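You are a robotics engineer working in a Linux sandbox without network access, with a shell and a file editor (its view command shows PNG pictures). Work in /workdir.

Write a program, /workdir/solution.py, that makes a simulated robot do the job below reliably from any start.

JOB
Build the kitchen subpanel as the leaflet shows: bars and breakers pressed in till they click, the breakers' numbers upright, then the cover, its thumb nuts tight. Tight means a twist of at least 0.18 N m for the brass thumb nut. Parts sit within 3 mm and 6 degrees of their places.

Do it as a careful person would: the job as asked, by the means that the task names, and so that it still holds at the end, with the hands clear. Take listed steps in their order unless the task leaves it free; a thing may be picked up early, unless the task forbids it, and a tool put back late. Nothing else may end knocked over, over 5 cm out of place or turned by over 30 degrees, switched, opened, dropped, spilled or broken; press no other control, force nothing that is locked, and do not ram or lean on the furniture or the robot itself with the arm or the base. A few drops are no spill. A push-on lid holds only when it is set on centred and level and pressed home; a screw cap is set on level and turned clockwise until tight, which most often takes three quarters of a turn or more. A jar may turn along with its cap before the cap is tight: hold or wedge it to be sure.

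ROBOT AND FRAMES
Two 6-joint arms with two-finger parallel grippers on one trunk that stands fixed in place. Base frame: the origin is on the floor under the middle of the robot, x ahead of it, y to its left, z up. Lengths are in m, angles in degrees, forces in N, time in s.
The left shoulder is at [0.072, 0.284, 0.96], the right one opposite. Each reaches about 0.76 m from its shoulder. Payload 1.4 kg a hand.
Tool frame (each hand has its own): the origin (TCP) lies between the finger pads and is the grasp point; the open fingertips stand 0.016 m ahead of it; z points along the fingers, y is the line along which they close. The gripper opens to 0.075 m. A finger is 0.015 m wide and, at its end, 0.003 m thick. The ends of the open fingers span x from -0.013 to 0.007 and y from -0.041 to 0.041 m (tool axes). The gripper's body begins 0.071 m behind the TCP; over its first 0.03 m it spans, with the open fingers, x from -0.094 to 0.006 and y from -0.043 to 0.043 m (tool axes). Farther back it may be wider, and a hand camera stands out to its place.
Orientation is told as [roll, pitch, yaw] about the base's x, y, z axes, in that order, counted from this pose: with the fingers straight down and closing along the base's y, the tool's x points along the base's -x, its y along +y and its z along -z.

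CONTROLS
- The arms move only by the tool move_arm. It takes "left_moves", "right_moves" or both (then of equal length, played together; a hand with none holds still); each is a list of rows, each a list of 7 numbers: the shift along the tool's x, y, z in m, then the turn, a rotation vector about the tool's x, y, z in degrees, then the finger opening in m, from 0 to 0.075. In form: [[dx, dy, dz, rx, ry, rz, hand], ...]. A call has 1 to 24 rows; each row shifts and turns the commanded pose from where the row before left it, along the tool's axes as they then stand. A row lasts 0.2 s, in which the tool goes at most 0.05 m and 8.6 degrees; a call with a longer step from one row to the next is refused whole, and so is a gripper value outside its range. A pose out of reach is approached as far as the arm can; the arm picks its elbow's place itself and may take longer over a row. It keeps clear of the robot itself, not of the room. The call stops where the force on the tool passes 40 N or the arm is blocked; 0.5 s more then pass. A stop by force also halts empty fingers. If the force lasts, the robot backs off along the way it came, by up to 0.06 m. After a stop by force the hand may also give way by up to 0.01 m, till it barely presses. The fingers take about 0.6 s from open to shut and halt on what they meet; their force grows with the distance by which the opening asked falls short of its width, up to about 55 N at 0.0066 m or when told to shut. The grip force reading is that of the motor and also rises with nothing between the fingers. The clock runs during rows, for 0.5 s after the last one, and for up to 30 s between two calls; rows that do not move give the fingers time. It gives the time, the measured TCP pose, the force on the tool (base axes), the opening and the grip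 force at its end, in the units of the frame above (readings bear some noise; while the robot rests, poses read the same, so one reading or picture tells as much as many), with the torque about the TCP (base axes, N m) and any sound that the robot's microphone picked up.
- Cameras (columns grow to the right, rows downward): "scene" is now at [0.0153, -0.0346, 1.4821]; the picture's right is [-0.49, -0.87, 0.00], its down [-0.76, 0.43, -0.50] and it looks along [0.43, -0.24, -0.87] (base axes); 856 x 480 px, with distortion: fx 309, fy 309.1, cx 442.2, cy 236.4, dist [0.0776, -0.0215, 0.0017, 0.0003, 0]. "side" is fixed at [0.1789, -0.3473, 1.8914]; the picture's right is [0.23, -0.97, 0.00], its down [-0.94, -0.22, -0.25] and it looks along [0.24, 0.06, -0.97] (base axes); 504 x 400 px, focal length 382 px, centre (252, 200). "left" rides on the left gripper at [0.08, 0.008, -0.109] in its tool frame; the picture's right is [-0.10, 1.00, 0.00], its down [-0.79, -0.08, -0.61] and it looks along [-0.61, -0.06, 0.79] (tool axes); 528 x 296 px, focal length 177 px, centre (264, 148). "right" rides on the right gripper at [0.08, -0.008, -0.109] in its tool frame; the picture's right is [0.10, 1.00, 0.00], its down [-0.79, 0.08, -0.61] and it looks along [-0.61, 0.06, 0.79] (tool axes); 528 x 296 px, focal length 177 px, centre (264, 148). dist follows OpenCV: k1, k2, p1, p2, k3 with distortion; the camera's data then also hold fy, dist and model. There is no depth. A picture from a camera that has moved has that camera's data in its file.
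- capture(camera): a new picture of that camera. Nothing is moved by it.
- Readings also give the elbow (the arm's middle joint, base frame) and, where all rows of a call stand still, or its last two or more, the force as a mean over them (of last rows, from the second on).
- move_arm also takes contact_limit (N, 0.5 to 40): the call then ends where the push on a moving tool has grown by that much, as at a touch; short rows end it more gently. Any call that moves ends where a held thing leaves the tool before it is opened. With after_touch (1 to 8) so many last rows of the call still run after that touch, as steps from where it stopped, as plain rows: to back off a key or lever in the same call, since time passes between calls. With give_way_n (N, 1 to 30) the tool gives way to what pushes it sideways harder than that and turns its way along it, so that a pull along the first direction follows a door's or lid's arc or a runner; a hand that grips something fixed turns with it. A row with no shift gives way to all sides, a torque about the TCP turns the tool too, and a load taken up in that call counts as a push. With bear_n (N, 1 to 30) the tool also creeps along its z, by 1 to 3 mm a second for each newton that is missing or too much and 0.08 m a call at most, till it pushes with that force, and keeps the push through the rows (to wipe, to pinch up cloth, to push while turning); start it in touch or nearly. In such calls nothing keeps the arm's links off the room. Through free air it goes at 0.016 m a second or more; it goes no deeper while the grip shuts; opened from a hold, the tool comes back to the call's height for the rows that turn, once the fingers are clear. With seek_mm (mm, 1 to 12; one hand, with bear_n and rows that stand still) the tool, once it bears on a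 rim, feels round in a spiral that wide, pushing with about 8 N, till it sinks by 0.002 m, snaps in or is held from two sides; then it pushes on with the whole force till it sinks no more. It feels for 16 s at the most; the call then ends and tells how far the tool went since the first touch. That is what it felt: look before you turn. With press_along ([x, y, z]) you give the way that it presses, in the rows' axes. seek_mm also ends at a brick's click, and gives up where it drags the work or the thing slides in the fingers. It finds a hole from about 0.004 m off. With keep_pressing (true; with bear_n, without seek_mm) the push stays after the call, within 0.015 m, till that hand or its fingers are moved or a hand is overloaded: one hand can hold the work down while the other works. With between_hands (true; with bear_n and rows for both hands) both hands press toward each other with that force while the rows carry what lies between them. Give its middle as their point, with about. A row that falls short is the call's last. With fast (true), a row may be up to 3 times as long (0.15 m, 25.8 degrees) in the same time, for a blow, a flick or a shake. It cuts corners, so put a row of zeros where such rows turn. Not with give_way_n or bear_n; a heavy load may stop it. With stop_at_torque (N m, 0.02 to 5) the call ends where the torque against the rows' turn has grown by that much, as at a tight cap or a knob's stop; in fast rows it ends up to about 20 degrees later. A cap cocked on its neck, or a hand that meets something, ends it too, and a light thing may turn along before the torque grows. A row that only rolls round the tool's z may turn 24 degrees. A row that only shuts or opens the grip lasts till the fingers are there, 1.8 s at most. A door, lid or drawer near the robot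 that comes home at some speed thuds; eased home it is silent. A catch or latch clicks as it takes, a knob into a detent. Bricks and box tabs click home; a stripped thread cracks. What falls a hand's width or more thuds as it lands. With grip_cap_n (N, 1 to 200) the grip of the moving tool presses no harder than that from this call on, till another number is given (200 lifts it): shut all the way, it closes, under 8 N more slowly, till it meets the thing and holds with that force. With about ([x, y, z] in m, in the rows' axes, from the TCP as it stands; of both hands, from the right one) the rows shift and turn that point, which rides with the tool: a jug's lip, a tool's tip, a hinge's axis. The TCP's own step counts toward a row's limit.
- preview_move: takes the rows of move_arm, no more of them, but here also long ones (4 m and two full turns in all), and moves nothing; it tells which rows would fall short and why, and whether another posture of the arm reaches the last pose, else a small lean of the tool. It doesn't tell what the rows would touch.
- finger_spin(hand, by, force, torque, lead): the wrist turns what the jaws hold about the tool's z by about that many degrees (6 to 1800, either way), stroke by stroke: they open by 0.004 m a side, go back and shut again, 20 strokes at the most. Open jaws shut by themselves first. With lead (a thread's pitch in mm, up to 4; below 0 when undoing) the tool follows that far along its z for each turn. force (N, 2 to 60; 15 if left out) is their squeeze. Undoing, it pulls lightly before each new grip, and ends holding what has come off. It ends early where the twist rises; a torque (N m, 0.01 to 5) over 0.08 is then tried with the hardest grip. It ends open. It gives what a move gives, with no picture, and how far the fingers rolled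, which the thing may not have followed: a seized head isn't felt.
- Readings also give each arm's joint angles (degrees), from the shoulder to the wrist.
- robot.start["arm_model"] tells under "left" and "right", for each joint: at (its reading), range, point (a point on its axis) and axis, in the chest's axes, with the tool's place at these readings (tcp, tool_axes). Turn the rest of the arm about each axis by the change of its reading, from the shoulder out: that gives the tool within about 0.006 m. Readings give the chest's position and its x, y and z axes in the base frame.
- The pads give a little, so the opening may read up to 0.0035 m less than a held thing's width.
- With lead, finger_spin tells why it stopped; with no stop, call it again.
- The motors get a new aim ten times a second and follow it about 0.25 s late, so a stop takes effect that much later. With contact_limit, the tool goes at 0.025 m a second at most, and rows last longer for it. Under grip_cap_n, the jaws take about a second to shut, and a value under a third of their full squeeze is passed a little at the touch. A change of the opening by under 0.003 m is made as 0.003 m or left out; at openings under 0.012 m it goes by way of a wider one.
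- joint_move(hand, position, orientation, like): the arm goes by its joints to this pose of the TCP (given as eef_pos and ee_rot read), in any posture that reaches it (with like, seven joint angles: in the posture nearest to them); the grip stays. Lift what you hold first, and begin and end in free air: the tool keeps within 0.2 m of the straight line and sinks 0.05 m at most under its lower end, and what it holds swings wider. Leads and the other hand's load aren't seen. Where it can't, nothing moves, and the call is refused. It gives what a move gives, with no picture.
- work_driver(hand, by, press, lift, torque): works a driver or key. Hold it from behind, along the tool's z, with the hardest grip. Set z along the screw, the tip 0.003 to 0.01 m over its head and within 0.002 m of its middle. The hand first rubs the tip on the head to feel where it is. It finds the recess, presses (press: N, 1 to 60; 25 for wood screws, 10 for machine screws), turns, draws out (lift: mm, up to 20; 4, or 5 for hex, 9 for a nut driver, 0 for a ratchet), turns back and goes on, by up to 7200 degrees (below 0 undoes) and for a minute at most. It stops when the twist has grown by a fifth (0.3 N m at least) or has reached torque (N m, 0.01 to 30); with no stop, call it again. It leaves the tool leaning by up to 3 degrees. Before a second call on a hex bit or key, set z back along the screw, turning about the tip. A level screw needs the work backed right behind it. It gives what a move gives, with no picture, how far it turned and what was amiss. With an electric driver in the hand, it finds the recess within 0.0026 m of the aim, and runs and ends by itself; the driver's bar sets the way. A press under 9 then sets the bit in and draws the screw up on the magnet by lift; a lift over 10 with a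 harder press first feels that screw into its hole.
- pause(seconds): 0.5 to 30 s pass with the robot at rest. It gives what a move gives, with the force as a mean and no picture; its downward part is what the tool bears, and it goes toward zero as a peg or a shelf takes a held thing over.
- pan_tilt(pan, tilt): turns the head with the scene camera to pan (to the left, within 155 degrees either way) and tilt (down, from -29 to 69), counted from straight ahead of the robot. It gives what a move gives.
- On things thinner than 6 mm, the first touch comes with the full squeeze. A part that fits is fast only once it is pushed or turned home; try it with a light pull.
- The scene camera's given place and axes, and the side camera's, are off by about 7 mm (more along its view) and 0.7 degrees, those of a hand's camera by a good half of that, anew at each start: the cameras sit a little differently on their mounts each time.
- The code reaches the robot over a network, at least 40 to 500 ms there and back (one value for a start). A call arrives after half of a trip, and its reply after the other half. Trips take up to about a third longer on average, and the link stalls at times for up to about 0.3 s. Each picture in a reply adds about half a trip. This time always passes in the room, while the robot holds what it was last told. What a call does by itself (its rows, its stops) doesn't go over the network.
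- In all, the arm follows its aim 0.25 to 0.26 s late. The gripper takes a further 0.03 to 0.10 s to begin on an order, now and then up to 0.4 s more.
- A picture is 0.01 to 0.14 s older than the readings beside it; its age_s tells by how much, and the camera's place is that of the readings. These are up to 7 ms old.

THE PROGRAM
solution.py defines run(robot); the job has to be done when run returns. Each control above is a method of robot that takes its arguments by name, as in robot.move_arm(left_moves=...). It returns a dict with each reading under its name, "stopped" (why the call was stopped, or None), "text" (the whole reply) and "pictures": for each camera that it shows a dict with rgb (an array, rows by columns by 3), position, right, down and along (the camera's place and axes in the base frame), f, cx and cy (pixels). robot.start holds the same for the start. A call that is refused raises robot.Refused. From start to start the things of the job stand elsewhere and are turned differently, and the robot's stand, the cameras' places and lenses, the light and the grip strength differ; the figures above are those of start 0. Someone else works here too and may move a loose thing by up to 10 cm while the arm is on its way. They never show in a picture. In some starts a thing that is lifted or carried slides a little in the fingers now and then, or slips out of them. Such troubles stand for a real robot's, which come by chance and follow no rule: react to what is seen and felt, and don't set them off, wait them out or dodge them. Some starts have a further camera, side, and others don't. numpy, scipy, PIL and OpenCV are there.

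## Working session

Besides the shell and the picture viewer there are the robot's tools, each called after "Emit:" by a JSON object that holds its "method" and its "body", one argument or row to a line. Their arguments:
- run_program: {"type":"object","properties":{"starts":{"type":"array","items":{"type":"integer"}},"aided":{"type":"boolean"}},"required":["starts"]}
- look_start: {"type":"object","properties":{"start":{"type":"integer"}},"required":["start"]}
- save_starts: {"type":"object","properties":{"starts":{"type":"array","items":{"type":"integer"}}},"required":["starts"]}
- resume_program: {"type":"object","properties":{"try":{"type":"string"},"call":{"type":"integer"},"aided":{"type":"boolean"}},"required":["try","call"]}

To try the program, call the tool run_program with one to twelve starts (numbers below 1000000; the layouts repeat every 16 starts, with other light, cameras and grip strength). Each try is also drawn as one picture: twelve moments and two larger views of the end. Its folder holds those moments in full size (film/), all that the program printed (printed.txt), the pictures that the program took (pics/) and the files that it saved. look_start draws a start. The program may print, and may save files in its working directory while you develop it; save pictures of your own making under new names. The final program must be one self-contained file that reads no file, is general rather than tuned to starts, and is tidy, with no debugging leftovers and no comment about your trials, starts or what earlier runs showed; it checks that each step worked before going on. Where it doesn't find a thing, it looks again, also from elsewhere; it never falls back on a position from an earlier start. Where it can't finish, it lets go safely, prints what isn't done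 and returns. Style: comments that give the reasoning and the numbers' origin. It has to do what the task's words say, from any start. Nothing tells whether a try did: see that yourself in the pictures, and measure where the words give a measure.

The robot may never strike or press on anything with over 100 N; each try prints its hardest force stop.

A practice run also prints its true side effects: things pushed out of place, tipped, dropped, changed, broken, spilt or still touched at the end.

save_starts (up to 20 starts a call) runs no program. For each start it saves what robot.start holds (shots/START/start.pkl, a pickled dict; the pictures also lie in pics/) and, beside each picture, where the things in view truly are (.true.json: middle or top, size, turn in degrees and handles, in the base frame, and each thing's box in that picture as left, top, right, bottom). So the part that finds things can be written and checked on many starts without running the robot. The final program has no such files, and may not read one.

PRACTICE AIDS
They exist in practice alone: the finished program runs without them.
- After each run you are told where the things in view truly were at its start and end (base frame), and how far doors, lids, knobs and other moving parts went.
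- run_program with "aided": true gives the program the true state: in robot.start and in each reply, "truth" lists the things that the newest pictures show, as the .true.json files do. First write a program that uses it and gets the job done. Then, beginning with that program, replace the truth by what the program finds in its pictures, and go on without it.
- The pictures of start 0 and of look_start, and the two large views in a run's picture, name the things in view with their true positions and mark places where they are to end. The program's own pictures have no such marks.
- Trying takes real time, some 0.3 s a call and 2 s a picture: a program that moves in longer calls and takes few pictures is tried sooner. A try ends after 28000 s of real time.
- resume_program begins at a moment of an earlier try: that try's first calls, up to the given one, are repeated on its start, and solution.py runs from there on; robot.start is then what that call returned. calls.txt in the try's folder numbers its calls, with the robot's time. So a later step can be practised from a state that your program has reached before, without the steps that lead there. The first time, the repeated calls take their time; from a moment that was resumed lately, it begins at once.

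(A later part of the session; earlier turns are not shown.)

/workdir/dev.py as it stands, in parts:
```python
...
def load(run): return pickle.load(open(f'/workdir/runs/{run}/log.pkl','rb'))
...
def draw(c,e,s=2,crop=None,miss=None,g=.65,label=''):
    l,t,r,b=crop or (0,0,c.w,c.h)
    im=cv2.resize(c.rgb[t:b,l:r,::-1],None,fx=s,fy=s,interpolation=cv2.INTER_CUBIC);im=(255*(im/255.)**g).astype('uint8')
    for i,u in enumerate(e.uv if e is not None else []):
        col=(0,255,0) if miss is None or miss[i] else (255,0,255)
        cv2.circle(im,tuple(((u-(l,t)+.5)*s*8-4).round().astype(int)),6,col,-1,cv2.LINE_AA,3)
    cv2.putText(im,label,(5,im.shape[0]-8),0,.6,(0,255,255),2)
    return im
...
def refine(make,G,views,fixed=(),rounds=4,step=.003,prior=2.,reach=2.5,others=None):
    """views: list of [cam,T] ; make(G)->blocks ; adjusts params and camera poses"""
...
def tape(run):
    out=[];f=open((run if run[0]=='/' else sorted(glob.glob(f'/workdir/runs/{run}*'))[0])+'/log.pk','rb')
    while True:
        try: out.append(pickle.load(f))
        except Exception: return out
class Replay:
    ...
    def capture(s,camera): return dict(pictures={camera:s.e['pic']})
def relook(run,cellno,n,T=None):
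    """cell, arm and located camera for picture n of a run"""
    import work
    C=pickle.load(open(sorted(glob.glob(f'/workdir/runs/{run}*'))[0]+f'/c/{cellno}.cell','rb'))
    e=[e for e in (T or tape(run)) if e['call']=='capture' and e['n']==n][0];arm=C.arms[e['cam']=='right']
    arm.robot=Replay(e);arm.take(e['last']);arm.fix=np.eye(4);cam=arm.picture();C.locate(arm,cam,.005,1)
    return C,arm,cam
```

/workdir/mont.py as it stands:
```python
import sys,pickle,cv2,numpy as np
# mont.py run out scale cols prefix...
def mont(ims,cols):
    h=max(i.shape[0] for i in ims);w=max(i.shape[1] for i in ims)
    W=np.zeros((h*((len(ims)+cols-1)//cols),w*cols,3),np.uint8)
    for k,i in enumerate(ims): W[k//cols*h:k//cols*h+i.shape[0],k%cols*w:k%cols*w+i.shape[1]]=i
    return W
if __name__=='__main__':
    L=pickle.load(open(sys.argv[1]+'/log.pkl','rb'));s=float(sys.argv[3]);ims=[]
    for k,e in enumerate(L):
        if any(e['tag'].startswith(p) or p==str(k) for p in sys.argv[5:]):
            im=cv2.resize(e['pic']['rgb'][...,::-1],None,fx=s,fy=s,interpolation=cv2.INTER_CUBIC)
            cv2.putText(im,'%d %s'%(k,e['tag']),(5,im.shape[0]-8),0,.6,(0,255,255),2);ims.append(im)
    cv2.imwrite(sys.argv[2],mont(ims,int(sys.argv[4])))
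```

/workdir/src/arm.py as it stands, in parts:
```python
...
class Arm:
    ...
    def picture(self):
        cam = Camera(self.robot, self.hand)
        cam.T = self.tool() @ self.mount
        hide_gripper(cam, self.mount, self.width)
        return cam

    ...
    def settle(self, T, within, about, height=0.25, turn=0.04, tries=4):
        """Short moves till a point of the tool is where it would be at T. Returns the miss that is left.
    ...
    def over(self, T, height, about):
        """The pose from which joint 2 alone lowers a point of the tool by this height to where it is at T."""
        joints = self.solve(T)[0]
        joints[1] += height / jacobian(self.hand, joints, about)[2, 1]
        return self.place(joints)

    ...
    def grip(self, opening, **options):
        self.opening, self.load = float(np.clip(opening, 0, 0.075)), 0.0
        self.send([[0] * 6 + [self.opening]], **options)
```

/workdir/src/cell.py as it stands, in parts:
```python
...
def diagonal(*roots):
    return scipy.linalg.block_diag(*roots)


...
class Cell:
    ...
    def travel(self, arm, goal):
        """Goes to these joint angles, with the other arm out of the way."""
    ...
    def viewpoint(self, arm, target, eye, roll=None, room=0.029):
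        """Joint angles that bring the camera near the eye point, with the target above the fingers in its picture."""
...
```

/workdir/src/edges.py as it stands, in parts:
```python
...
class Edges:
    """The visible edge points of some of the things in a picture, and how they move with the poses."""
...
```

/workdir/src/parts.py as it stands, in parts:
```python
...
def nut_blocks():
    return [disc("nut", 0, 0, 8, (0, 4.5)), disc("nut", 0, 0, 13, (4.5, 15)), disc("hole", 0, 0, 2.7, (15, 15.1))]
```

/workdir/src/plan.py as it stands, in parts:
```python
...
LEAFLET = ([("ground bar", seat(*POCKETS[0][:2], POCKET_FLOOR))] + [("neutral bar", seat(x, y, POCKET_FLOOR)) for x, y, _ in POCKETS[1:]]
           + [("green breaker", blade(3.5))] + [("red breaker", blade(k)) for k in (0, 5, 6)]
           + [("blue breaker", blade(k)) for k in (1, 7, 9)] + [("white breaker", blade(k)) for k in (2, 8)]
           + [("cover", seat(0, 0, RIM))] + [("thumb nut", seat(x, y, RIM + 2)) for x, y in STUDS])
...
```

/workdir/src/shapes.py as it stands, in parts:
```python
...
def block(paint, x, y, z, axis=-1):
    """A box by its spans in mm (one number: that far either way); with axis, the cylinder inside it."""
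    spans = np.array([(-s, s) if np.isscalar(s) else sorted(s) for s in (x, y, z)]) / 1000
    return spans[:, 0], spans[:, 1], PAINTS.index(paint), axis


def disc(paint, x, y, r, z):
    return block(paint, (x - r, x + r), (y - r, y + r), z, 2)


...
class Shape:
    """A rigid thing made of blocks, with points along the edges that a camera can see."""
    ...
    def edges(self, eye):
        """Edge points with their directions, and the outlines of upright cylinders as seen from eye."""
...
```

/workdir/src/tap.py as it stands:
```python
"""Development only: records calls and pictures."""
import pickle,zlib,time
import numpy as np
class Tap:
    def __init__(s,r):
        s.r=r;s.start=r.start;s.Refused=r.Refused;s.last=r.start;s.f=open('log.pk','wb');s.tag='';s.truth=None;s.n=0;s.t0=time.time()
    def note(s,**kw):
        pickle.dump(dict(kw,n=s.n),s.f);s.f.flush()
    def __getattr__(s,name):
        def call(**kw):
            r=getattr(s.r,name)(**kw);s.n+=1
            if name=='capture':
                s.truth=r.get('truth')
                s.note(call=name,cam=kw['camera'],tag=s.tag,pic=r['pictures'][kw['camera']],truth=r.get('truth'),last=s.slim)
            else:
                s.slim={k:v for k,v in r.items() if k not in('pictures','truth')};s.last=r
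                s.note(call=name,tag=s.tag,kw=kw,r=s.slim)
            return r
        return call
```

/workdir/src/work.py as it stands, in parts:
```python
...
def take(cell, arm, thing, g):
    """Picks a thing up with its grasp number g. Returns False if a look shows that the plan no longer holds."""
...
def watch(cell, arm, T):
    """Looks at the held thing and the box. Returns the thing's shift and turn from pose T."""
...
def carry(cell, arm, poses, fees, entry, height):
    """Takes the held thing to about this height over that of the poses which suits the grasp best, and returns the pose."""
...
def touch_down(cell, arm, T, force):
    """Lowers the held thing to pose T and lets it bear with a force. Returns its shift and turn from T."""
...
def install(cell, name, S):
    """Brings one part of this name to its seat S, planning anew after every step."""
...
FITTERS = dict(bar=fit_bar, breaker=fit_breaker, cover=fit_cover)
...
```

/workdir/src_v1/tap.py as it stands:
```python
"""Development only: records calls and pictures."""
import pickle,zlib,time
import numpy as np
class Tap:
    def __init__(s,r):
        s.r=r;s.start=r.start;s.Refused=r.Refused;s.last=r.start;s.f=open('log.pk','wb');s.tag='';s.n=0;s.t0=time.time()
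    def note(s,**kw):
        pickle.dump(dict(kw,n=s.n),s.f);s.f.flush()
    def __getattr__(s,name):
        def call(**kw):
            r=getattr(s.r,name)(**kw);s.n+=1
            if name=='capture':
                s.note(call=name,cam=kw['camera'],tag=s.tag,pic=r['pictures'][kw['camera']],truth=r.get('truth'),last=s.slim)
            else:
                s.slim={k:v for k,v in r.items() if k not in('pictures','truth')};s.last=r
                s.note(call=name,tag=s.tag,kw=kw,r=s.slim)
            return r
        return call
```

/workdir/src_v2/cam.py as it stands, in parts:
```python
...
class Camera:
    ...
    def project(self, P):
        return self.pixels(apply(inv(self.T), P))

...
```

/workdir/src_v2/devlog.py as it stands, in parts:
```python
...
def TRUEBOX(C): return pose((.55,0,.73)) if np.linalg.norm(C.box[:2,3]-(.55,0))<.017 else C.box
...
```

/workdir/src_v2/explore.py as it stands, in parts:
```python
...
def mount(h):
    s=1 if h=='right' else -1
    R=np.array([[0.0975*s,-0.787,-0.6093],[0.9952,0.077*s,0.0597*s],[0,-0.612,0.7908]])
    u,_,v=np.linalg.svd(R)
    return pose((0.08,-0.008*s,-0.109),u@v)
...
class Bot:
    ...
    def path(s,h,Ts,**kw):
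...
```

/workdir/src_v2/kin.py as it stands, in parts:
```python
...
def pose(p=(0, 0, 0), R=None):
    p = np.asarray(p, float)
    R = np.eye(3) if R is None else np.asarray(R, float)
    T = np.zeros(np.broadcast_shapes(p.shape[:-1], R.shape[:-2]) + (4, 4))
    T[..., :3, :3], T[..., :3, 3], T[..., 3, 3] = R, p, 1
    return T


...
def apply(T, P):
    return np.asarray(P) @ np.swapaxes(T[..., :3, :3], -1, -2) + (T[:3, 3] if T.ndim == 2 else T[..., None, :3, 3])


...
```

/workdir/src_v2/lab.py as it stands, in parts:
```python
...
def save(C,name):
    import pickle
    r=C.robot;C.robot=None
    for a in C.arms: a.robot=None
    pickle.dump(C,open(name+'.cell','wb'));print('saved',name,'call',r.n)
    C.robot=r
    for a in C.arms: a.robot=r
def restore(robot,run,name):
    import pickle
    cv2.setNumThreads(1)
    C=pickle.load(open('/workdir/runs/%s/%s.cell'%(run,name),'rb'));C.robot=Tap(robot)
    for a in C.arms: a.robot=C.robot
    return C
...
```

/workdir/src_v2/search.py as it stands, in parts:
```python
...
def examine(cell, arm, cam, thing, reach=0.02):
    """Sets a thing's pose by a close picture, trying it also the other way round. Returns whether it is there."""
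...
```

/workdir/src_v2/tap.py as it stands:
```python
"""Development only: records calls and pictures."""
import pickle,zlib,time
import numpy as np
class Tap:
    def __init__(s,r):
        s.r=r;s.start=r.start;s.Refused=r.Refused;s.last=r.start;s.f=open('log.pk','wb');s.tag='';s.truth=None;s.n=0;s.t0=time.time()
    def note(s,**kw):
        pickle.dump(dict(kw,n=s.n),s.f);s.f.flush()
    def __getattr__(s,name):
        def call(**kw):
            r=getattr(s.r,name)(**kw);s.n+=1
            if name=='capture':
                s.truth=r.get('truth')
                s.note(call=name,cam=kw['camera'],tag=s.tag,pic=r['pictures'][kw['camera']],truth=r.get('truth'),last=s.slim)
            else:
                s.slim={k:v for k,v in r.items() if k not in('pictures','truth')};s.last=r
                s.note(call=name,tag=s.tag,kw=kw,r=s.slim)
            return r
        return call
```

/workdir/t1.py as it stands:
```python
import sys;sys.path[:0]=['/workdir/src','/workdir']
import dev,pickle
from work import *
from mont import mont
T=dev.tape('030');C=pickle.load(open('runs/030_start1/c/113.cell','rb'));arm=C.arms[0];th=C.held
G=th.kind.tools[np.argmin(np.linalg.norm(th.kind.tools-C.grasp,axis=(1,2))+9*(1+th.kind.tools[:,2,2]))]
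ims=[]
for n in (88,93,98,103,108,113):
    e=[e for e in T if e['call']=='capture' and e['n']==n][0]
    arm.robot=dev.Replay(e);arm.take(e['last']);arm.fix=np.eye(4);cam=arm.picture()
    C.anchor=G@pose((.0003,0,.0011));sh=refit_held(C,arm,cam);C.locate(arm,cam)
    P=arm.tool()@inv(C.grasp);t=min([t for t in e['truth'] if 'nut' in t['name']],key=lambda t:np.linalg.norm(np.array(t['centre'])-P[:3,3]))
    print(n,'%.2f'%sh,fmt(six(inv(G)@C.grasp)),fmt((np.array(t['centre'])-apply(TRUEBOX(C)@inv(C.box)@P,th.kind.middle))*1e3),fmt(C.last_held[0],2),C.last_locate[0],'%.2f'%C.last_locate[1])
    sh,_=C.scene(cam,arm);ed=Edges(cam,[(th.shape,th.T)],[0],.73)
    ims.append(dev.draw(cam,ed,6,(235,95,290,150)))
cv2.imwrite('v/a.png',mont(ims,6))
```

```bash
cd /workdir && python t1.py && python - <<'E'
import sys;sys.path[:0]=['/workdir/src','/workdir']
import dev
T=dev.tape('030')
e=[e for e in T if e['call']=='capture' and e['n']==81][0]
for t in e['truth']:
    if 'nut' in t['name'] or 'cover' in t['name']: print(t)
E
```

```text
88 0.83 [-0.9 -0.0 1.1 -0.0 6.3 0.0] [1.5 1.8 4.9] [2.43 2.32 2.12 1.96] 1257 0.55
93 0.81 [-0.9 -0.0 1.1 -0.0 6.2 0.0] [1.9 2.9 6.4] [2.49 2.38 2.18 2.15] 1206 0.62
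98 0.78 [-0.9 0.0 1.1 0.0 6.1 -0.0] [2.1 1.9 4.1] [2.49 2.38 2.21 1.95] 1202 0.54
103 0.73 [-0.8 -0.0 1.1 0.0 5.6 0.0] [2.0 2.2 5.2] [2.42 2.33 2.38 1.91] 1224 0.55
108 0.81 [-1.0 -0.0 1.1 -0.0 6.4 0.0] [1.3 2.3 5.6] [2.48 2.35 2.39 1.87] 1218 0.60
113 0.80 [-1.0 0.0 1.1 -0.0 6.4 0.0] [1.5 1.7 4.2] [2.48 2.38 2.23 1.89] 1220 0.51
{'name': 'grey subpanel cover', 'centre': [0.551, 0.001, 0.802], 'size': [0.3, 0.2, 0.02], 'yaw': -90.0, 'tilt': 0, 'foot_top_z': [0.792, 0.812]}
{'name': 'brass thumb nut', 'centre': [0.32, 0.188, 0.738], 'size': [0.026, 0.026, 0.015], 'yaw': -46.0, 'tilt': 0, 'foot_top_z': [0.73, 0.745]}
{'name': 'brass thumb nut', 'centre': [0.379, -0.026, 0.738], 'size': [0.026, 0.026, 0.015], 'yaw': 85.0, 'tilt': 0, 'foot_top_z': [0.73, 0.745]}
{'name': 'brass thumb nut', 'centre': [0.418, -0.167, 0.738], 'size': [0.026, 0.026, 0.015], 'yaw': -94.0, 'tilt': 0, 'foot_top_z': [0.73, 0.745]}
```

View /workdir/v/a.png

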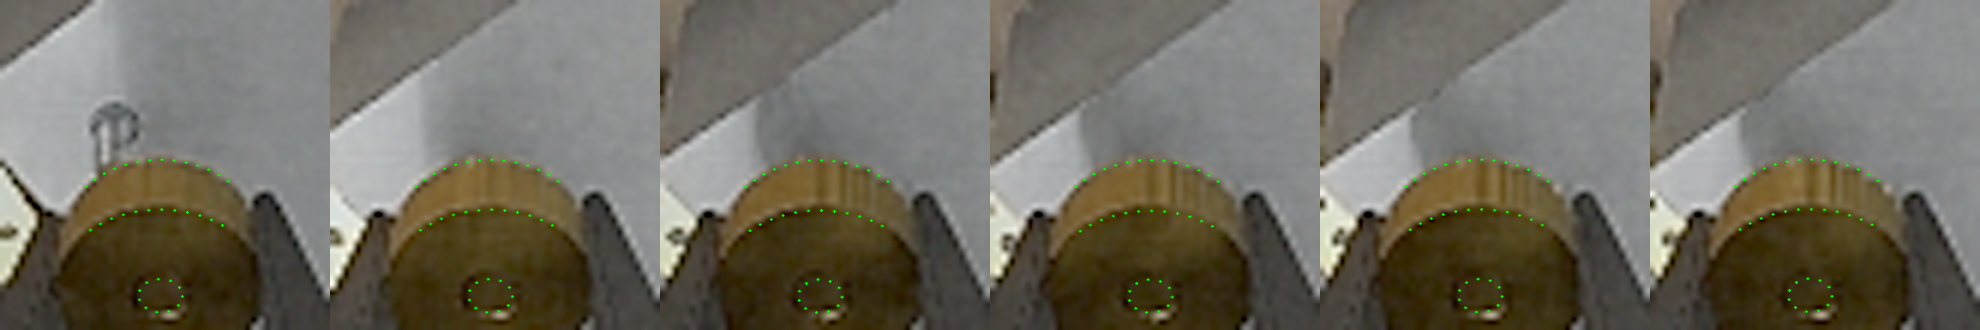

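```bash
cd /workdir && cat > t2.py <<'E'
import sys;sys.path[:0]=['/workdir/src','/workdir']
import dev,pickle
from work import *
from mont import mont
T=dev.tape('030');ims=[]
for n,crop in ((70,None),(81,None),(88,(225,90,305,190)),(119,(225,90,305,190))):
    e=[e for e in T if e['call']=='capture' and e['n']==n][0]
    if crop is None:
        C,arm,cam=dev.relook('030',67 if n==70 else 77,n,T)
        u,v=cam.project(apply(C.box@inv(TRUEBOX(C)),[0.379, -0.026, 0.738])).astype(int);crop=(u-40,v-50,u+40,v+50)
    l,t,r,b=crop
    im=cv2.resize(e['pic']['rgb'][t:b,l:r,::-1],None,fx=6,fy=6,interpolation=cv2.INTER_CUBIC);ims.append((255*(im/255.)**.6).astype('uint8'))
cv2.imwrite('v/a.png',mont(ims,4))
E
python t2.py
```

```text
(no output)
```

View /workdir/v/a.png

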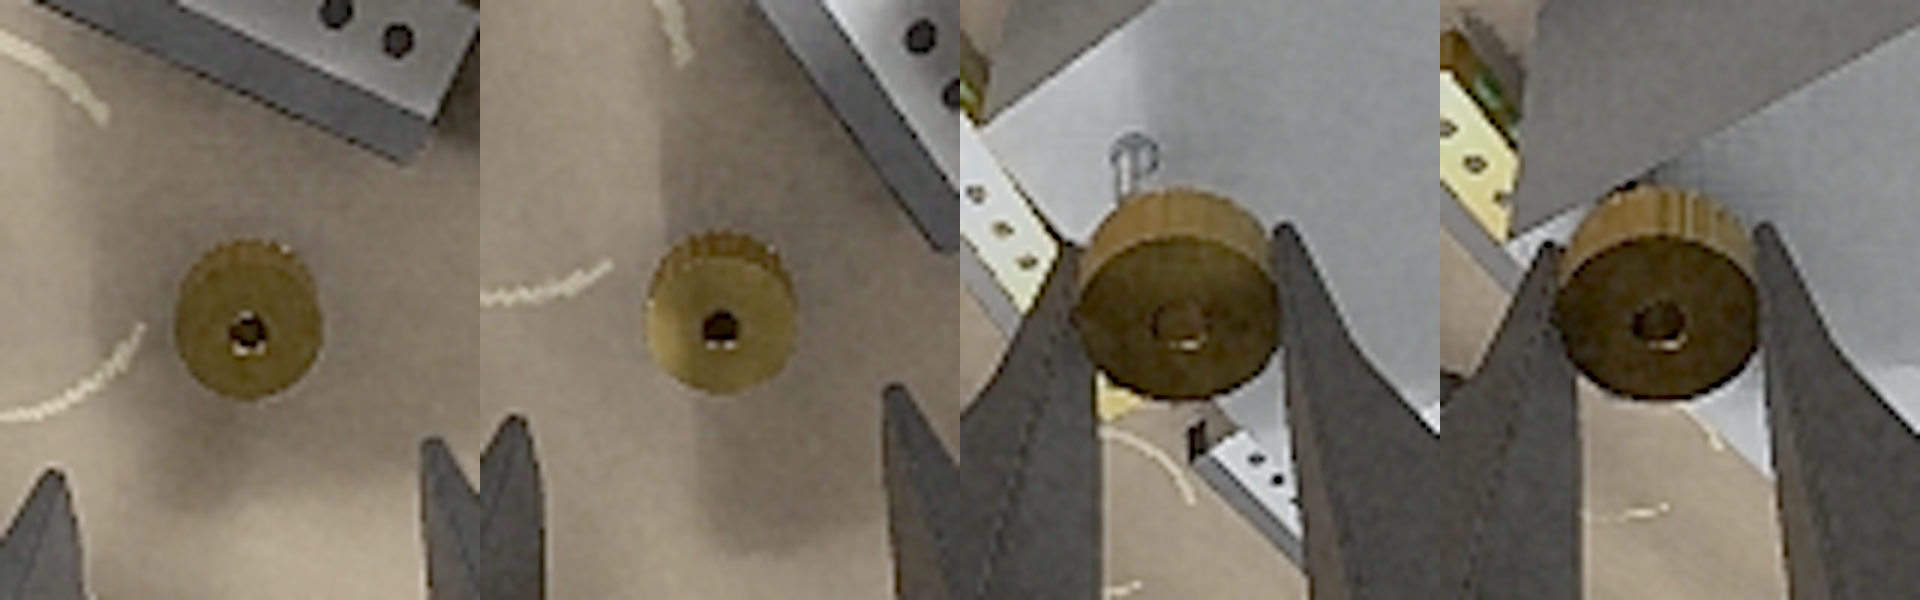

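```bash
cd /workdir && cat > t2.py <<'E'
import sys;sys.path[:0]=['/workdir/src','/workdir']
import dev,pickle
from work import *
from mont import mont
T=dev.tape('030');C=pickle.load(open('runs/030_start1/c/113.cell','rb'));arm=C.arms[0];th=C.held
print(six(inv(mount('left'))@arm.mount))
G=th.kind.tools[np.argmin(np.linalg.norm(th.kind.tools-C.grasp,axis=(1,2))+9*(1+th.kind.tools[:,2,2]))]
print(six(G))
ims=[]
for zb,r in ((4.5,3.2),(5,3.2),(6,3.2),(7,3.2)):
  S=Shape([disc("nut", 0, 0, 8, (0, zb)), disc("nut", 0, 0, 13, (zb, 15)), disc("hole", 0, 0, r, (15, 15.1))],.0012)
  for n in (88,93,103,113):
    e=[e for e in T if e['call']=='capture' and e['n']==n][0]
    arm.robot=dev.Replay(e);arm.take(e['last']);arm.fix=np.eye(4);cam=arm.picture()
    tool=cam.T@inv(arm.mount);P=tool@inv(G)
    for it in range(2):
        grasp=inv(P)@tool;turn=grasp[:3,:3]*rad([.7,6,.7])
        root=np.block([[.006*grasp[:3,:3]*(1,.25,1),np.cross(apply(grasp,PAD),turn.T).T],[np.zeros((3,3)),turn]])
        f=Fit(cam,[(S,P)],[0],[0],diagonal(np.zeros((6,0)),root),.73);P=f.things[0][1]
    print(zb,n,f.count,'%.2f'%f.share[0],fmt(six(inv(G)@inv(P)@tool)),'rms %.2f'%np.sqrt((f.miss**2*f.weight).sum()/f.weight.sum()),[ '%.2f'%np.median(np.abs(f.miss[f.edges.owner==k])) for k in (1,2)])
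    if n==103: ims.append(dev.draw(cam,f.edges,8,(235,112,290,165)))
cv2.imwrite('v/a.png',mont(ims,4))
E
python t2.py
```

```text
[ 1.5947 -1.6562  8.0021  0.0267  0.0359  0.0379]
[  2.8949   0.      20.0132 179.315    0.     -15.688 ]
4.5 88 67 0.81 [-1.4 -0.0 1.4 -0.0 8.6 0.0] rms 0.12 ['0.04', '0.71']
4.5 93 67 0.82 [-1.4 -0.0 1.5 -0.0 8.5 0.0] rms 0.13 ['0.05', '0.77']
4.5 103 67 0.78 [-1.4 0.0 1.5 -0.0 8.8 0.0] rms 0.15 ['0.08', '0.66']
4.5 113 67 0.80 [-1.6 -0.0 1.9 -0.0 8.4 0.0] rms 0.14 ['0.10', '0.73']
5 88 67 0.81 [-1.9 -0.1 2.5 -0.0 7.8 0.0] rms 0.13 ['0.07', '0.68']
5 93 67 0.81 [-2.0 -0.1 2.8 0.0 7.6 -0.0] rms 0.14 ['0.08', '0.76']
5 103 67 0.78 [-2.0 -0.1 2.7 -0.0 7.9 0.0] rms 0.16 ['0.09', '0.69']
5 113 67 0.80 [-2.2 -0.1 3.2 -0.0 7.4 0.0] rms 0.15 ['0.10', '0.72']
6 88 63 0.78 [-3.8 -0.3 6.0 -0.0 5.2 0.0] rms 0.16 ['0.11', '0.70']
6 93 63 0.81 [-3.7 -0.3 5.9 -0.0 5.3 0.0] rms 0.17 ['0.13', '0.71']
6 103 63 0.78 [-3.8 -0.3 6.0 -0.0 5.6 0.0] rms 0.19 ['0.15', '0.62']
6 113 63 0.78 [-4.1 -0.3 6.4 -0.0 5.2 0.0] rms 0.18 ['0.13', '0.67']
7 88 66 0.78 [-6.3 -0.5 9.7 -0.0 2.8 -0.0] rms 0.20 ['0.19', '0.62']
7 93 66 0.82 [-6.2 -0.5 9.6 0.0 2.7 -0.0] rms 0.20 ['0.17', '0.77']
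7 103 62 0.76 [-5.5 -0.4 8.6 -0.0 4.0 0.0] rms 0.23 ['0.21', '0.63']
7 113 66 0.78 [-6.5 -0.5 10.0 -0.0 2.8 -0.0] rms 0.22 ['0.21', '0.72']
```

View /workdir/v/a.png

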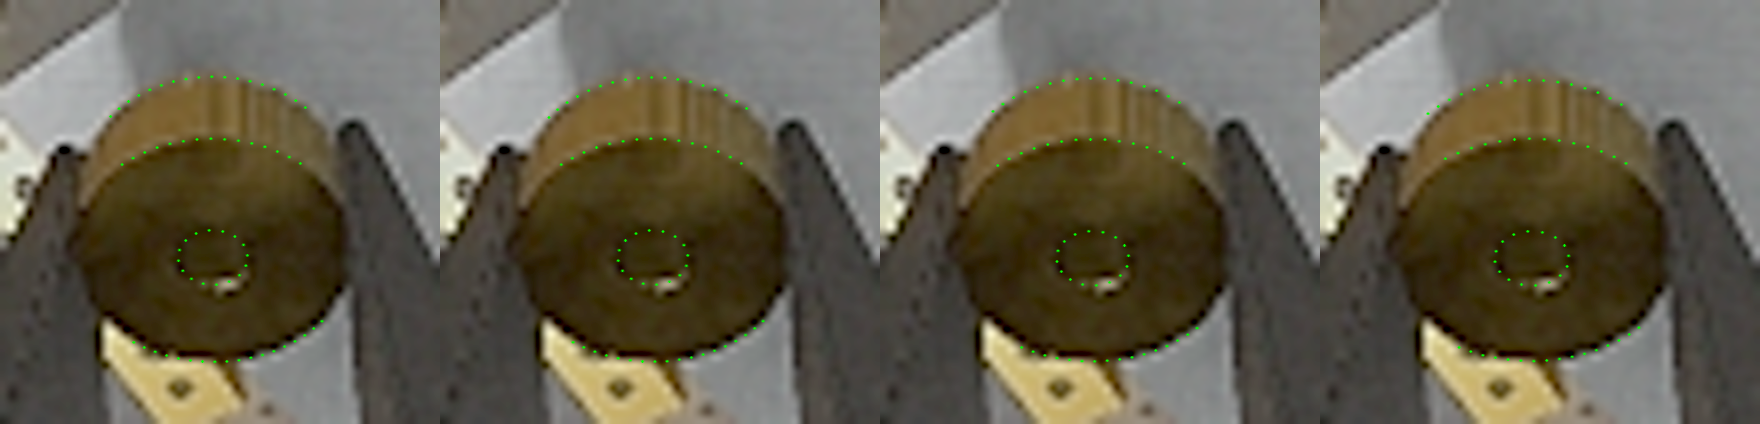

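```bash
cd /workdir && cat > sol_nut.py <<'E'
import sys,os,pickle,traceback
os.environ['OPENBLAS_NUM_THREADS']='1'
sys.path[:0]=['/workdir/src','/workdir']
from work import *
import work
from tap import Tap
ST=np.array([.468,.132,.8])
def tn():
    D.robot.capture(camera='scene')
    t=min([t for t in D.robot.truth if 'nut' in t['name']],key=lambda t:np.linalg.norm(np.array(t['centre'])-ST))
    return {k:t[k] for k in t if k in('centre','yaw','tilt','foot_top_z')}
def fit_nut(cell,arm,thing,S):
    top=up(S,.014)
    goal=carry(cell,arm,top@thing.kind.turns,np.zeros(24),pose((0,0,.02)),0.02)
    watch(cell,arm,goal);cell.grasp=cell.anchor
    H=arm.over(goal@cell.grasp,.008,cell.foot)
    for k in range(6):
        arm.settle(H,.0005,cell.foot,turn=.03)
        t=tn();d=(ST-t['centre'])*(1,1,0);lean=(arm.tool()-arm.over(arm.tool(),-.008,cell.foot))[:3,3]*(1,1,0)
        d=d+lean
        note('servo',t,fmt(d*1e3),fmt(six(inv(goal)@arm.tool()@inv(cell.grasp))))
        if np.linalg.norm(d)<.0008: break
        H=pose(d)@pose((arm.tool()-H)[:3,3]*(1,1,0))@H
    arm.picture()
    save(cell,'over')
    goal=arm.over(arm.tool(),-.008,cell.foot)@inv(cell.grasp)
    for dz in (0,-.003,-.006):
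        touch_down(cell,arm,up(goal,dz),2.0);note(dz,tn(),arm.reply.get('heard'));arm.picture()
    save(cell,'on')
    return True
work.FITTERS['nut']=fit_nut
def run(robot):
    cv2.setNumThreads(1)
    D.robot=robot=Tap(robot)
    C=restore(robot,'029_start1',67)
    for t in C.things:
        if 'nut' in t.name: t.mishaps=50*(1+t.kind.tools[:,2,2])
    try:
        arm=C.arms[0];N=np.array([.379,-.028,.735])
        for tgt,d in ((N,(-.1,.03,.05)),(N,(-.06,.08,.05)),(N,(-.08,-.05,.07)),(apply(C.box,(-.082,.132,.07)),(-.1,.02,.03)),(apply(C.box,(-.082,.132,.07)),(-.05,.08,.04))):
            j=C.viewpoint(arm,tgt,tgt+d,room=.012)
            if j is not None:
                C.travel(arm,j);cam=arm.picture();note('view',fmt((cam.T[:3,3]-tgt)*1e3))
        name,S=LEAFLET[15];install(C,name,C.box@S)
    except Exception: note(traceback.format_exc()[-600:],loud=True)
    save(C,'end')
E
cp sol_nut.py solution.py
python - <<'E'
import re
s=open('/workdir/src/parts.py').read()
s=s.replace('disc("nut", 0, 0, 8, (0, 4.5)), disc("nut", 0, 0, 13, (4.5, 15)), disc("hole", 0, 0, 2.7, (15, 15.1))','disc("nut", 0, 0, 8, (0, 5)), disc("nut", 0, 0, 13, (5, 15)), disc("hole", 0, 0, 3.2, (15, 15.1))')
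open('/workdir/src/parts.py','w').write(s)
E
```

```text
(no output)
```

Emit:
{"method": "resume_program", "body": {
  "try": "029_start1",
  "call": 67,
  "aided": true
}}

```text
start 1: the program ran to its end; ended at 216 s after 67 calls; force stops 0; side effects: cover nut is still touched; picture: runs/031_start1/film.png
truly, at the start (base frame, m): grey subpanel cover middle [0.517, 0.306, 0.74], turned 0.0 degrees; red breaker middle [0.501, -0.222, 0.742], turned 66.0 degrees; blue breaker middle [0.47, -0.399, 0.742], turned -66.0 degrees; white breaker middle [0.616, -0.375, 0.742], turned 147.0 degrees; wide green breaker middle [0.716, -0.079, 0.755], turned -20.0 degrees; red breaker middle [0.321, -0.164, 0.742], turned -18.0 degrees; red breaker middle [0.391, -0.27, 0.742], turned 93.0 degrees; blue breaker middle [0.38, -0.335, 0.764], turned -88.0 degrees; white breaker middle [0.355, -0.399, 0.742], turned -54.0 degrees; blue breaker middle [0.669, -0.238, 0.742], turned -77.0 degrees; short neutral bar middle [0.351, 0.073, 0.737], turned -62.0 degrees; short neutral bar middle [0.425, -0.002, 0.737], turned 92.0 degrees; long brass ground bar middle [0.416, 0.106, 0.737], turned 82.0 degrees; brass thumb nut middle [0.32, 0.188, 0.738], turned -46.0 degrees; brass thumb nut middle [0.379, -0.026, 0.738], turned 85.0 degrees; brass thumb nut middle [0.418, -0.167, 0.738], turned -94.0 degrees
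truly, at the end (base frame, m): grey subpanel cover middle [0.551, 0.001, 0.802], turned -90.0 degrees; red breaker middle [0.501, -0.222, 0.742], turned 66.0 degrees; blue breaker middle [0.47, -0.399, 0.742], turned -66.0 degrees; white breaker middle [0.616, -0.375, 0.742], turned 147.0 degrees; wide green breaker middle [0.716, -0.079, 0.755], turned -20.0 degrees; red breaker middle [0.321, -0.164, 0.742], turned -18.0 degrees; red breaker middle [0.391, -0.27, 0.742], turned 93.0 degrees; blue breaker middle [0.38, -0.335, 0.764], turned -88.0 degrees; white breaker middle [0.355, -0.399, 0.742], turned -54.0 degrees; blue breaker middle [0.669, -0.238, 0.742], turned -77.0 degrees; short neutral bar middle [0.351, 0.073, 0.737], turned -62.0 degrees; short neutral bar middle [0.425, -0.002, 0.737], turned 92.0 degrees; long brass ground bar middle [0.416, 0.106, 0.737], turned 82.0 degrees; brass thumb nut middle [0.32, 0.188, 0.738], turned -46.0 degrees; brass thumb nut middle [0.468, 0.132, 0.811], turned 108.0 degrees; brass thumb nut middle [0.418, -0.167, 0.738], turned -94.0 degrees
```

```bash
cd /workdir && cut -c1-230 runs/031_start1/notes.txt; cat > t2.py <<'E'
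import sys;sys.path[:0]=['/workdir/src','/workdir']
import dev,pickle
from work import *
from mont import mont
T=dev.tape('031');ims=[]
for e in [e for e in T if e['call']=='capture' and e['cam']=='left'][:5]:
    im=cv2.resize(e['pic']['rgb'][45:115,229:299,::-1],None,fx=6,fy=6,interpolation=cv2.INTER_CUBIC);ims.append((255*(im/255.)**.6).astype('uint8'));print(e['n'])
cv2.imwrite('v/a.png',mont(ims,5))
E
python t2.py
```

```text
69 t146 view [-101.4 31.8 56.9]
71 t148 view [-63.8 79.3 51.1]
73 t152 view [-85.1 -45.5 67.6]
75 t155 view [-97.3 18.1 27.9]
77 t158 view [-55.8 83.3 35.8]
77 t158 plan thumb nut 1.5 U[376 -16]-ly0/0-U
77 t158 saved thumb nut
80 t166 examine thumb nut [1.49 1.49 1.49 1.48] [630] [0.80 0.80 0.78 0.80] 1 [-1 0 0 -0 -0 -115]
80 t166 close located 219 0.45 [-1.1 -0.9 0.3] [-0.7 0.3 -0.6]
84 t171 gripped [1.3 -0.3 -0.3 0.3 -0.2 -0.3] w 24.4 of 26.0, open 46 [0 0 20]
85 t172 carry to 4 0.0
87 t175 watch [11.2 -3.3 23.4 0.7 -3.5 0.3] held 0.84 [0.6 -0.1 0.1 -0.0 -2.2 0.0]  1195 0.47 T[1.3 0.5 0.0]
88 t175 watch [11.1 -3.3 23.2 0.8 -3.5 0.3] held 0.85 [0.6 -0.1 0.1 -0.0 -2.2 0.0]  1196 0.46 T[1.4 0.5 0.2]
93 t181 servo {'centre': [0.471, 0.132, 0.819], 'yaw': 109.0, 'tilt': 1, 'foot_top_z': [0.812, 0.827]} [-0.8 -1.1 0.0] [0.5 -1.7 3.6 1.0 0.5 0.3]
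98 t185 servo {'centre': [0.471, 0.131, 0.825], 'yaw': 109.0, 'tilt': 1, 'foot_top_z': [0.818, 0.833]} [-0.9 -0.1 0.0] [-0.3 -1.7 10.0 0.3 0.7 -0.0]
103 t190 servo {'centre': [0.472, 0.131, 0.826], 'yaw': 110.0, 'tilt': 1, 'foot_top_z': [0.818, 0.834]} [-1.9 -0.1 0.0] [-0.3 -2.6 10.5 -0.0 0.7 1.0]
108 t195 servo {'centre': [0.469, 0.13, 0.827], 'yaw': 110.0, 'tilt': 1, 'foot_top_z': [0.819, 0.835]} [1.1 0.9 0.0] [-2.1 -0.3 11.4 0.6 1.2 0.8]
113 t199 servo {'centre': [0.473, 0.13, 0.828], 'yaw': 110.0, 'tilt': 1, 'foot_top_z': [0.82, 0.835]} [-2.9 0.9 0.0] [-0.2 -3.9 12.0 -0.3 0.7 0.8]
118 t204 servo {'centre': [0.47, 0.131, 0.828], 'yaw': 109.0, 'tilt': 1, 'foot_top_z': [0.82, 0.836]} [0.1 -0.1 0.0] [-1.0 -1.0 12.4 0.6 0.9 -0.1]
119 t204 saved over
124 t210 down [1.3 -0.8 0.8 -0.2 -0.4 -0.2] [-1.5 0.4 -5.5 0.1 0.5 -0.2] [-0.5 -0.3 -6.0 0.1 0.2 -0.2]
125 t210 0 {'centre': [0.468, 0.132, 0.814], 'yaw': 108.0, 'tilt': 2, 'foot_top_z': [0.806, 0.822]} None
128 t213 down [-0.5 -0.3 -3.0 0.1 0.2 -0.2] [-0.7 -0.5 -4.4 -0.0 0.2 -0.3] [-0.8 -0.4 -4.3 0.0 0.3 -0.3]
129 t213 -0.003 {'centre': [0.468, 0.132, 0.813], 'yaw': 108.0, 'tilt': 2, 'foot_top_z': [0.805, 0.821]} None
132 t216 down [-0.8 -0.4 -1.3 0.0 0.3 -0.3] [-0.8 -0.4 -3.7 -0.0 0.2 -0.3] [-1.1 -0.2 -3.6 0.0 0.3 -0.3]
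133 t216 -0.006 {'centre': [0.468, 0.132, 0.811], 'yaw': 108.0, 'tilt': 2, 'foot_top_z': [0.803, 0.819]} None
134 t216 saved on
134 t216 saved end
69
71
73
75
77
```

View /workdir/v/a.png

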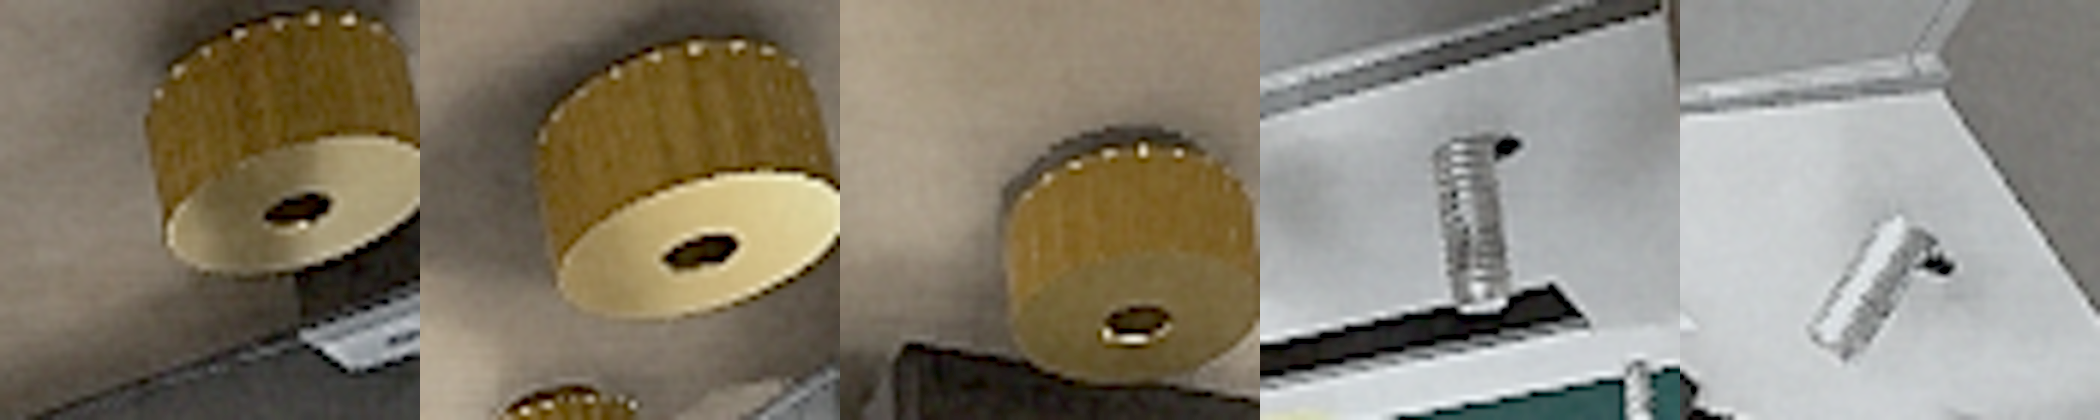

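```bash
cd /workdir && cat > t2.py <<'E'
import sys;sys.path[:0]=['/workdir/src','/workdir']
import dev,pickle
from work import *
from mont import mont
T=dev.tape('031');views=[]
for n in (69,71,73,80):
    C,arm,cam=dev.relook('031',77,n,T);print(C.last_locate[:2])
    th=min([t for t in C.things if 'nut' in t.name],key=lambda t:np.linalg.norm(t.middle-(.379,-.026,.738)))
    th.sure=False;examine(C,arm,cam,th,.04);views.append([cam,th.T])
mk=lambda G:[disc("nut",0,0,G['c'],(0,G['zb'])),disc("nut",0,0,13,(G['zb'],15)),disc("hole",0,0,G['r'],(15,15.1))]
G=dev.refine(mk,dict(c=8,zb=4,r=3.2),views,fixed=('c',),rounds=5,step=.0012)
S=Shape(mk(G),.0012);ims=[]
for cam,P in views:
    u,v=cam.project(P[:3,3]+(0,0,.008)).astype(int);ims.append(dev.draw(cam,Edges(cam,[(S,P)],[0],.73),7,(u-32,v-32,u+32,v+32)))
cv2.imwrite('v/a.png',mont(ims,4))
E
python t2.py
cat > sol_nut.py <<'E'
import sys,os,pickle,traceback
os.environ['OPENBLAS_NUM_THREADS']='1'
sys.path[:0]=['/workdir/src','/workdir']
from work import *
import work
from tap import Tap
ST=np.array([.468,.132,.8])
def tn():
    D.robot.capture(camera='scene')
    t=min([t for t in D.robot.truth if 'nut' in t['name']],key=lambda t:np.linalg.norm(np.array(t['centre'])-ST))
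    return [t[k] for k in t if k in('centre','yaw','tilt','foot_top_z')]
def run(robot):
    cv2.setNumThreads(1)
    D.robot=robot=Tap(robot)
    C=restore(robot,'031_start1',134);arm=C.arms[0];thing=C.held
    try:
        note(tn());goal=arm.tool()@inv(C.grasp)
        for dz in (-.003,-.006):
            touch_down(C,arm,up(goal,dz),2.0);note(dz,tn(),arm.reply.get('heard'))
        arm.grip(.036);note('open',tn(),arm.reply.get('heard'));arm.picture()
        for by in (90,180,360,720,720,1440,1440):
            r=robot.finger_spin(hand=arm.hand,by=by,force=15,torque=0.25,lead=1.0);arm.take(r)
            note(by,r['stopped'],r.get('fingers rolled'),r.get('strokes'),r.get('heard'),tn(),fmt(six(inv(goal)@arm.tool()@inv(C.grasp))))
            if r['stopped']: note(r['text'][-400:])
    except Exception: note(traceback.format_exc()[-600:],loud=True)
    save(C,'end')
E
cp sol_nut.py solution.py; tail -3 runs/031_start1/calls.txt | cut -c1-100
```

```text
(205, np.float64(0.6376744672423126))
examine thumb nut [1.16 1.16 1.15 1.16] [1709] [0.65 0.67 0.64 0.64] 1 [0 -2 0 0 0 -27]
(151, np.float64(0.6847026396675434))
examine thumb nut [1.44 1.44 1.44 1.44] [2015] [0.62 0.60 0.61 0.63] 3 [-0 -2 0 -0 -0 -158]
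(401, np.float64(0.6128519593427691))
examine thumb nut [1.64 1.64 1.64 1.64] [1398] [0.75 0.74 0.74 0.77] 3 [-0 -1 0 0 0 113]
(219, np.float64(0.4600239975498892))
examine thumb nut [1.48 1.48 1.49 1.48] [630] [0.80 0.78 0.79 0.80] 0 [1 -1 0 0 0 -0]
0.8388907938781068 {'c': 8, 'zb': 3.59, 'r': 3.4}
{}
132 215.8 s move_arm
133 215.9 s capture
134 216.2 s capture
```

View /workdir/v/a.png

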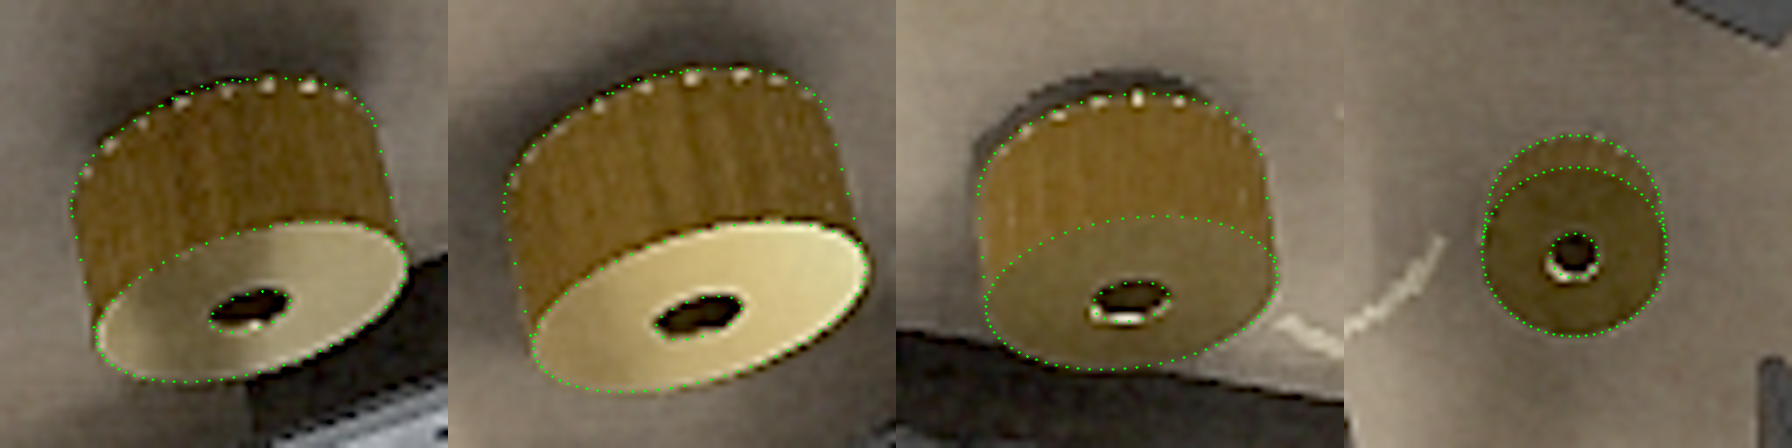

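```bash
cd /workdir && sed -i 's/disc("nut", 0, 0, 8, (0, 5)), disc("nut", 0, 0, 13, (5, 15)), disc("hole", 0, 0, 3.2, (15, 15.1))/disc("nut", 0, 0, 8, (0, 3.6)), disc("nut", 0, 0, 13, (3.6, 15)), disc("hole", 0, 0, 3.3, (15, 15.1))/' src/parts.py && grep -n 'disc("nut"' src/parts.py
```

```text
48:    return [disc("nut", 0, 0, 8, (0, 3.6)), disc("nut", 0, 0, 13, (3.6, 15)), disc("hole", 0, 0, 3.3, (15, 15.1))]
```

Emit:
{"method": "resume_program", "body": {
  "try": "031_start1",
  "call": 134,
  "aided": true
}}

```text
start 1: the program ran to its end; ended at 217 s after 1 calls; force stops 0; side effects: cover nut is still touched; picture: runs/032_start1/film.png
truly, at the start (base frame, m): grey subpanel cover middle [0.517, 0.306, 0.74], turned 0.0 degrees; red breaker middle [0.501, -0.222, 0.742], turned 66.0 degrees; blue breaker middle [0.47, -0.399, 0.742], turned -66.0 degrees; white breaker middle [0.616, -0.375, 0.742], turned 147.0 degrees; wide green breaker middle [0.716, -0.079, 0.755], turned -20.0 degrees; red breaker middle [0.321, -0.164, 0.742], turned -18.0 degrees; red breaker middle [0.391, -0.27, 0.742], turned 93.0 degrees; blue breaker middle [0.38, -0.335, 0.764], turned -88.0 degrees; white breaker middle [0.355, -0.399, 0.742], turned -54.0 degrees; blue breaker middle [0.669, -0.238, 0.742], turned -77.0 degrees; short neutral bar middle [0.351, 0.073, 0.737], turned -62.0 degrees; short neutral bar middle [0.425, -0.002, 0.737], turned 92.0 degrees; long brass ground bar middle [0.416, 0.106, 0.737], turned 82.0 degrees; brass thumb nut middle [0.32, 0.188, 0.738], turned -46.0 degrees; brass thumb nut middle [0.379, -0.026, 0.738], turned 85.0 degrees; brass thumb nut middle [0.418, -0.167, 0.738], turned -94.0 degrees
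truly, at the end (base frame, m): grey subpanel cover middle [0.551, 0.001, 0.802], turned -90.0 degrees; red breaker middle [0.501, -0.222, 0.742], turned 66.0 degrees; blue breaker middle [0.47, -0.399, 0.742], turned -66.0 degrees; white breaker middle [0.616, -0.375, 0.742], turned 147.0 degrees; wide green breaker middle [0.716, -0.079, 0.755], turned -20.0 degrees; red breaker middle [0.321, -0.164, 0.742], turned -18.0 degrees; red breaker middle [0.391, -0.27, 0.742], turned 93.0 degrees; blue breaker middle [0.38, -0.335, 0.764], turned -88.0 degrees; white breaker middle [0.355, -0.399, 0.742], turned -54.0 degrees; blue breaker middle [0.669, -0.238, 0.742], turned -77.0 degrees; short neutral bar middle [0.351, 0.073, 0.737], turned -62.0 degrees; short neutral bar middle [0.425, -0.002, 0.737], turned 92.0 degrees; long brass ground bar middle [0.416, 0.106, 0.737], turned 82.0 degrees; brass thumb nut middle [0.32, 0.188, 0.738], turned -46.0 degrees; brass thumb nut middle [0.468, 0.132, 0.811], turned 108.0 degrees; brass thumb nut middle [0.418, -0.167, 0.738], turned -94.0 degrees
135 t216 )
         ~~^^
  File "solution.py", line 9, in tn
    D.robot.capture(camera='scene')
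    ~~~~~~~~~~~~~~~^^^^^^^^^^^^^^^^
  File "/workdir/src/tap.py", line 14, in call
    s.note(call=name,cam=kw['camera'],tag=s.tag,pic=r['pictures'][kw['camera']],truth=r.get('truth'),last=s.slim)
    ~~~~~~^^^^^^^^^^^^^^^^^^^^^^^^^^^^^^^^^^^^^^^^^^^^^^^^^^^^^^^^^^^^^^^^^^^^^^^^^^^^^^^^^^^^^^^^^^^^^^^^^^^^^^^
  File "/workdir/src/tap.py", line 8, in note
    pickle.dump(dict(kw,n=s.n),s.f);s.f.flush()
    ~~~~~~~~~~~^^^^^^^^^^^^^^^^^^^^
AttributeError: Can't get local object 'Tap.__getattr__.<locals>.call'
```

```bash
cd /workdir && sed -i "s/s.n=0;s.t0=time.time()/s.n=0;s.t0=time.time();s.slim={k:v for k,v in r.start.items() if k not in('pictures','truth')}/" src/tap.py && sed -n 5,6p src/tap.py && cmp sol_nut.py solution.py && echo same
```

```text
    def __init__(s,r):
        s.r=r;s.start=r.start;s.Refused=r.Refused;s.last=r.start;s.f=open('log.pk','wb');s.tag='';s.truth=None;s.n=0;s.t0=time.time();s.slim={k:v for k,v in r.start.items() if k not in('pictures','truth')}
same
```

Emit:
{"method": "resume_program", "body": {
  "try": "031_start1",
  "call": 134,
  "aided": true
}}

```text
start 1: the program ran to its end; ended at 447 s after 32 calls; force stops 0; side effects: cover nut is still touched; picture: runs/033_start1/film.png
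truly, at the start (base frame, m): grey subpanel cover middle [0.517, 0.306, 0.74], turned 0.0 degrees; red breaker middle [0.501, -0.222, 0.742], turned 66.0 degrees; blue breaker middle [0.47, -0.399, 0.742], turned -66.0 degrees; white breaker middle [0.616, -0.375, 0.742], turned 147.0 degrees; wide green breaker middle [0.716, -0.079, 0.755], turned -20.0 degrees; red breaker middle [0.321, -0.164, 0.742], turned -18.0 degrees; red breaker middle [0.391, -0.27, 0.742], turned 93.0 degrees; blue breaker middle [0.38, -0.335, 0.764], turned -88.0 degrees; white breaker middle [0.355, -0.399, 0.742], turned -54.0 degrees; blue breaker middle [0.669, -0.238, 0.742], turned -77.0 degrees; short neutral bar middle [0.351, 0.073, 0.737], turned -62.0 degrees; short neutral bar middle [0.425, -0.002, 0.737], turned 92.0 degrees; long brass ground bar middle [0.416, 0.106, 0.737], turned 82.0 degrees; brass thumb nut middle [0.32, 0.188, 0.738], turned -46.0 degrees; brass thumb nut middle [0.379, -0.026, 0.738], turned 85.0 degrees; brass thumb nut middle [0.418, -0.167, 0.738], turned -94.0 degrees
truly, at the end (base frame, m): grey subpanel cover middle [0.551, -0.001, 0.802], turned -90.0 degrees; red breaker middle [0.501, -0.222, 0.742], turned 66.0 degrees; blue breaker middle [0.47, -0.399, 0.742], turned -66.0 degrees; white breaker middle [0.616, -0.375, 0.742], turned 147.0 degrees; wide green breaker middle [0.716, -0.079, 0.755], turned -20.0 degrees; red breaker middle [0.321, -0.164, 0.742], turned -18.0 degrees; red breaker middle [0.391, -0.27, 0.742], turned 93.0 degrees; blue breaker middle [0.38, -0.335, 0.764], turned -88.0 degrees; white breaker middle [0.355, -0.399, 0.742], turned -54.0 degrees; blue breaker middle [0.669, -0.238, 0.742], turned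 -77.0 degrees; short neutral bar middle [0.351, 0.073, 0.737], turned -62.0 degrees; short neutral bar middle [0.425, -0.002, 0.737], turned 92.0 degrees; long brass ground bar middle [0.416, 0.106, 0.737], turned 82.0 degrees; brass thumb nut middle [0.32, 0.188, 0.738], turned -46.0 degrees; brass thumb nut middle [0.468, 0.132, 0.807], turned 109.0 degrees; brass thumb nut middle [0.418, -0.167, 0.738], turned -94.0 degrees
```

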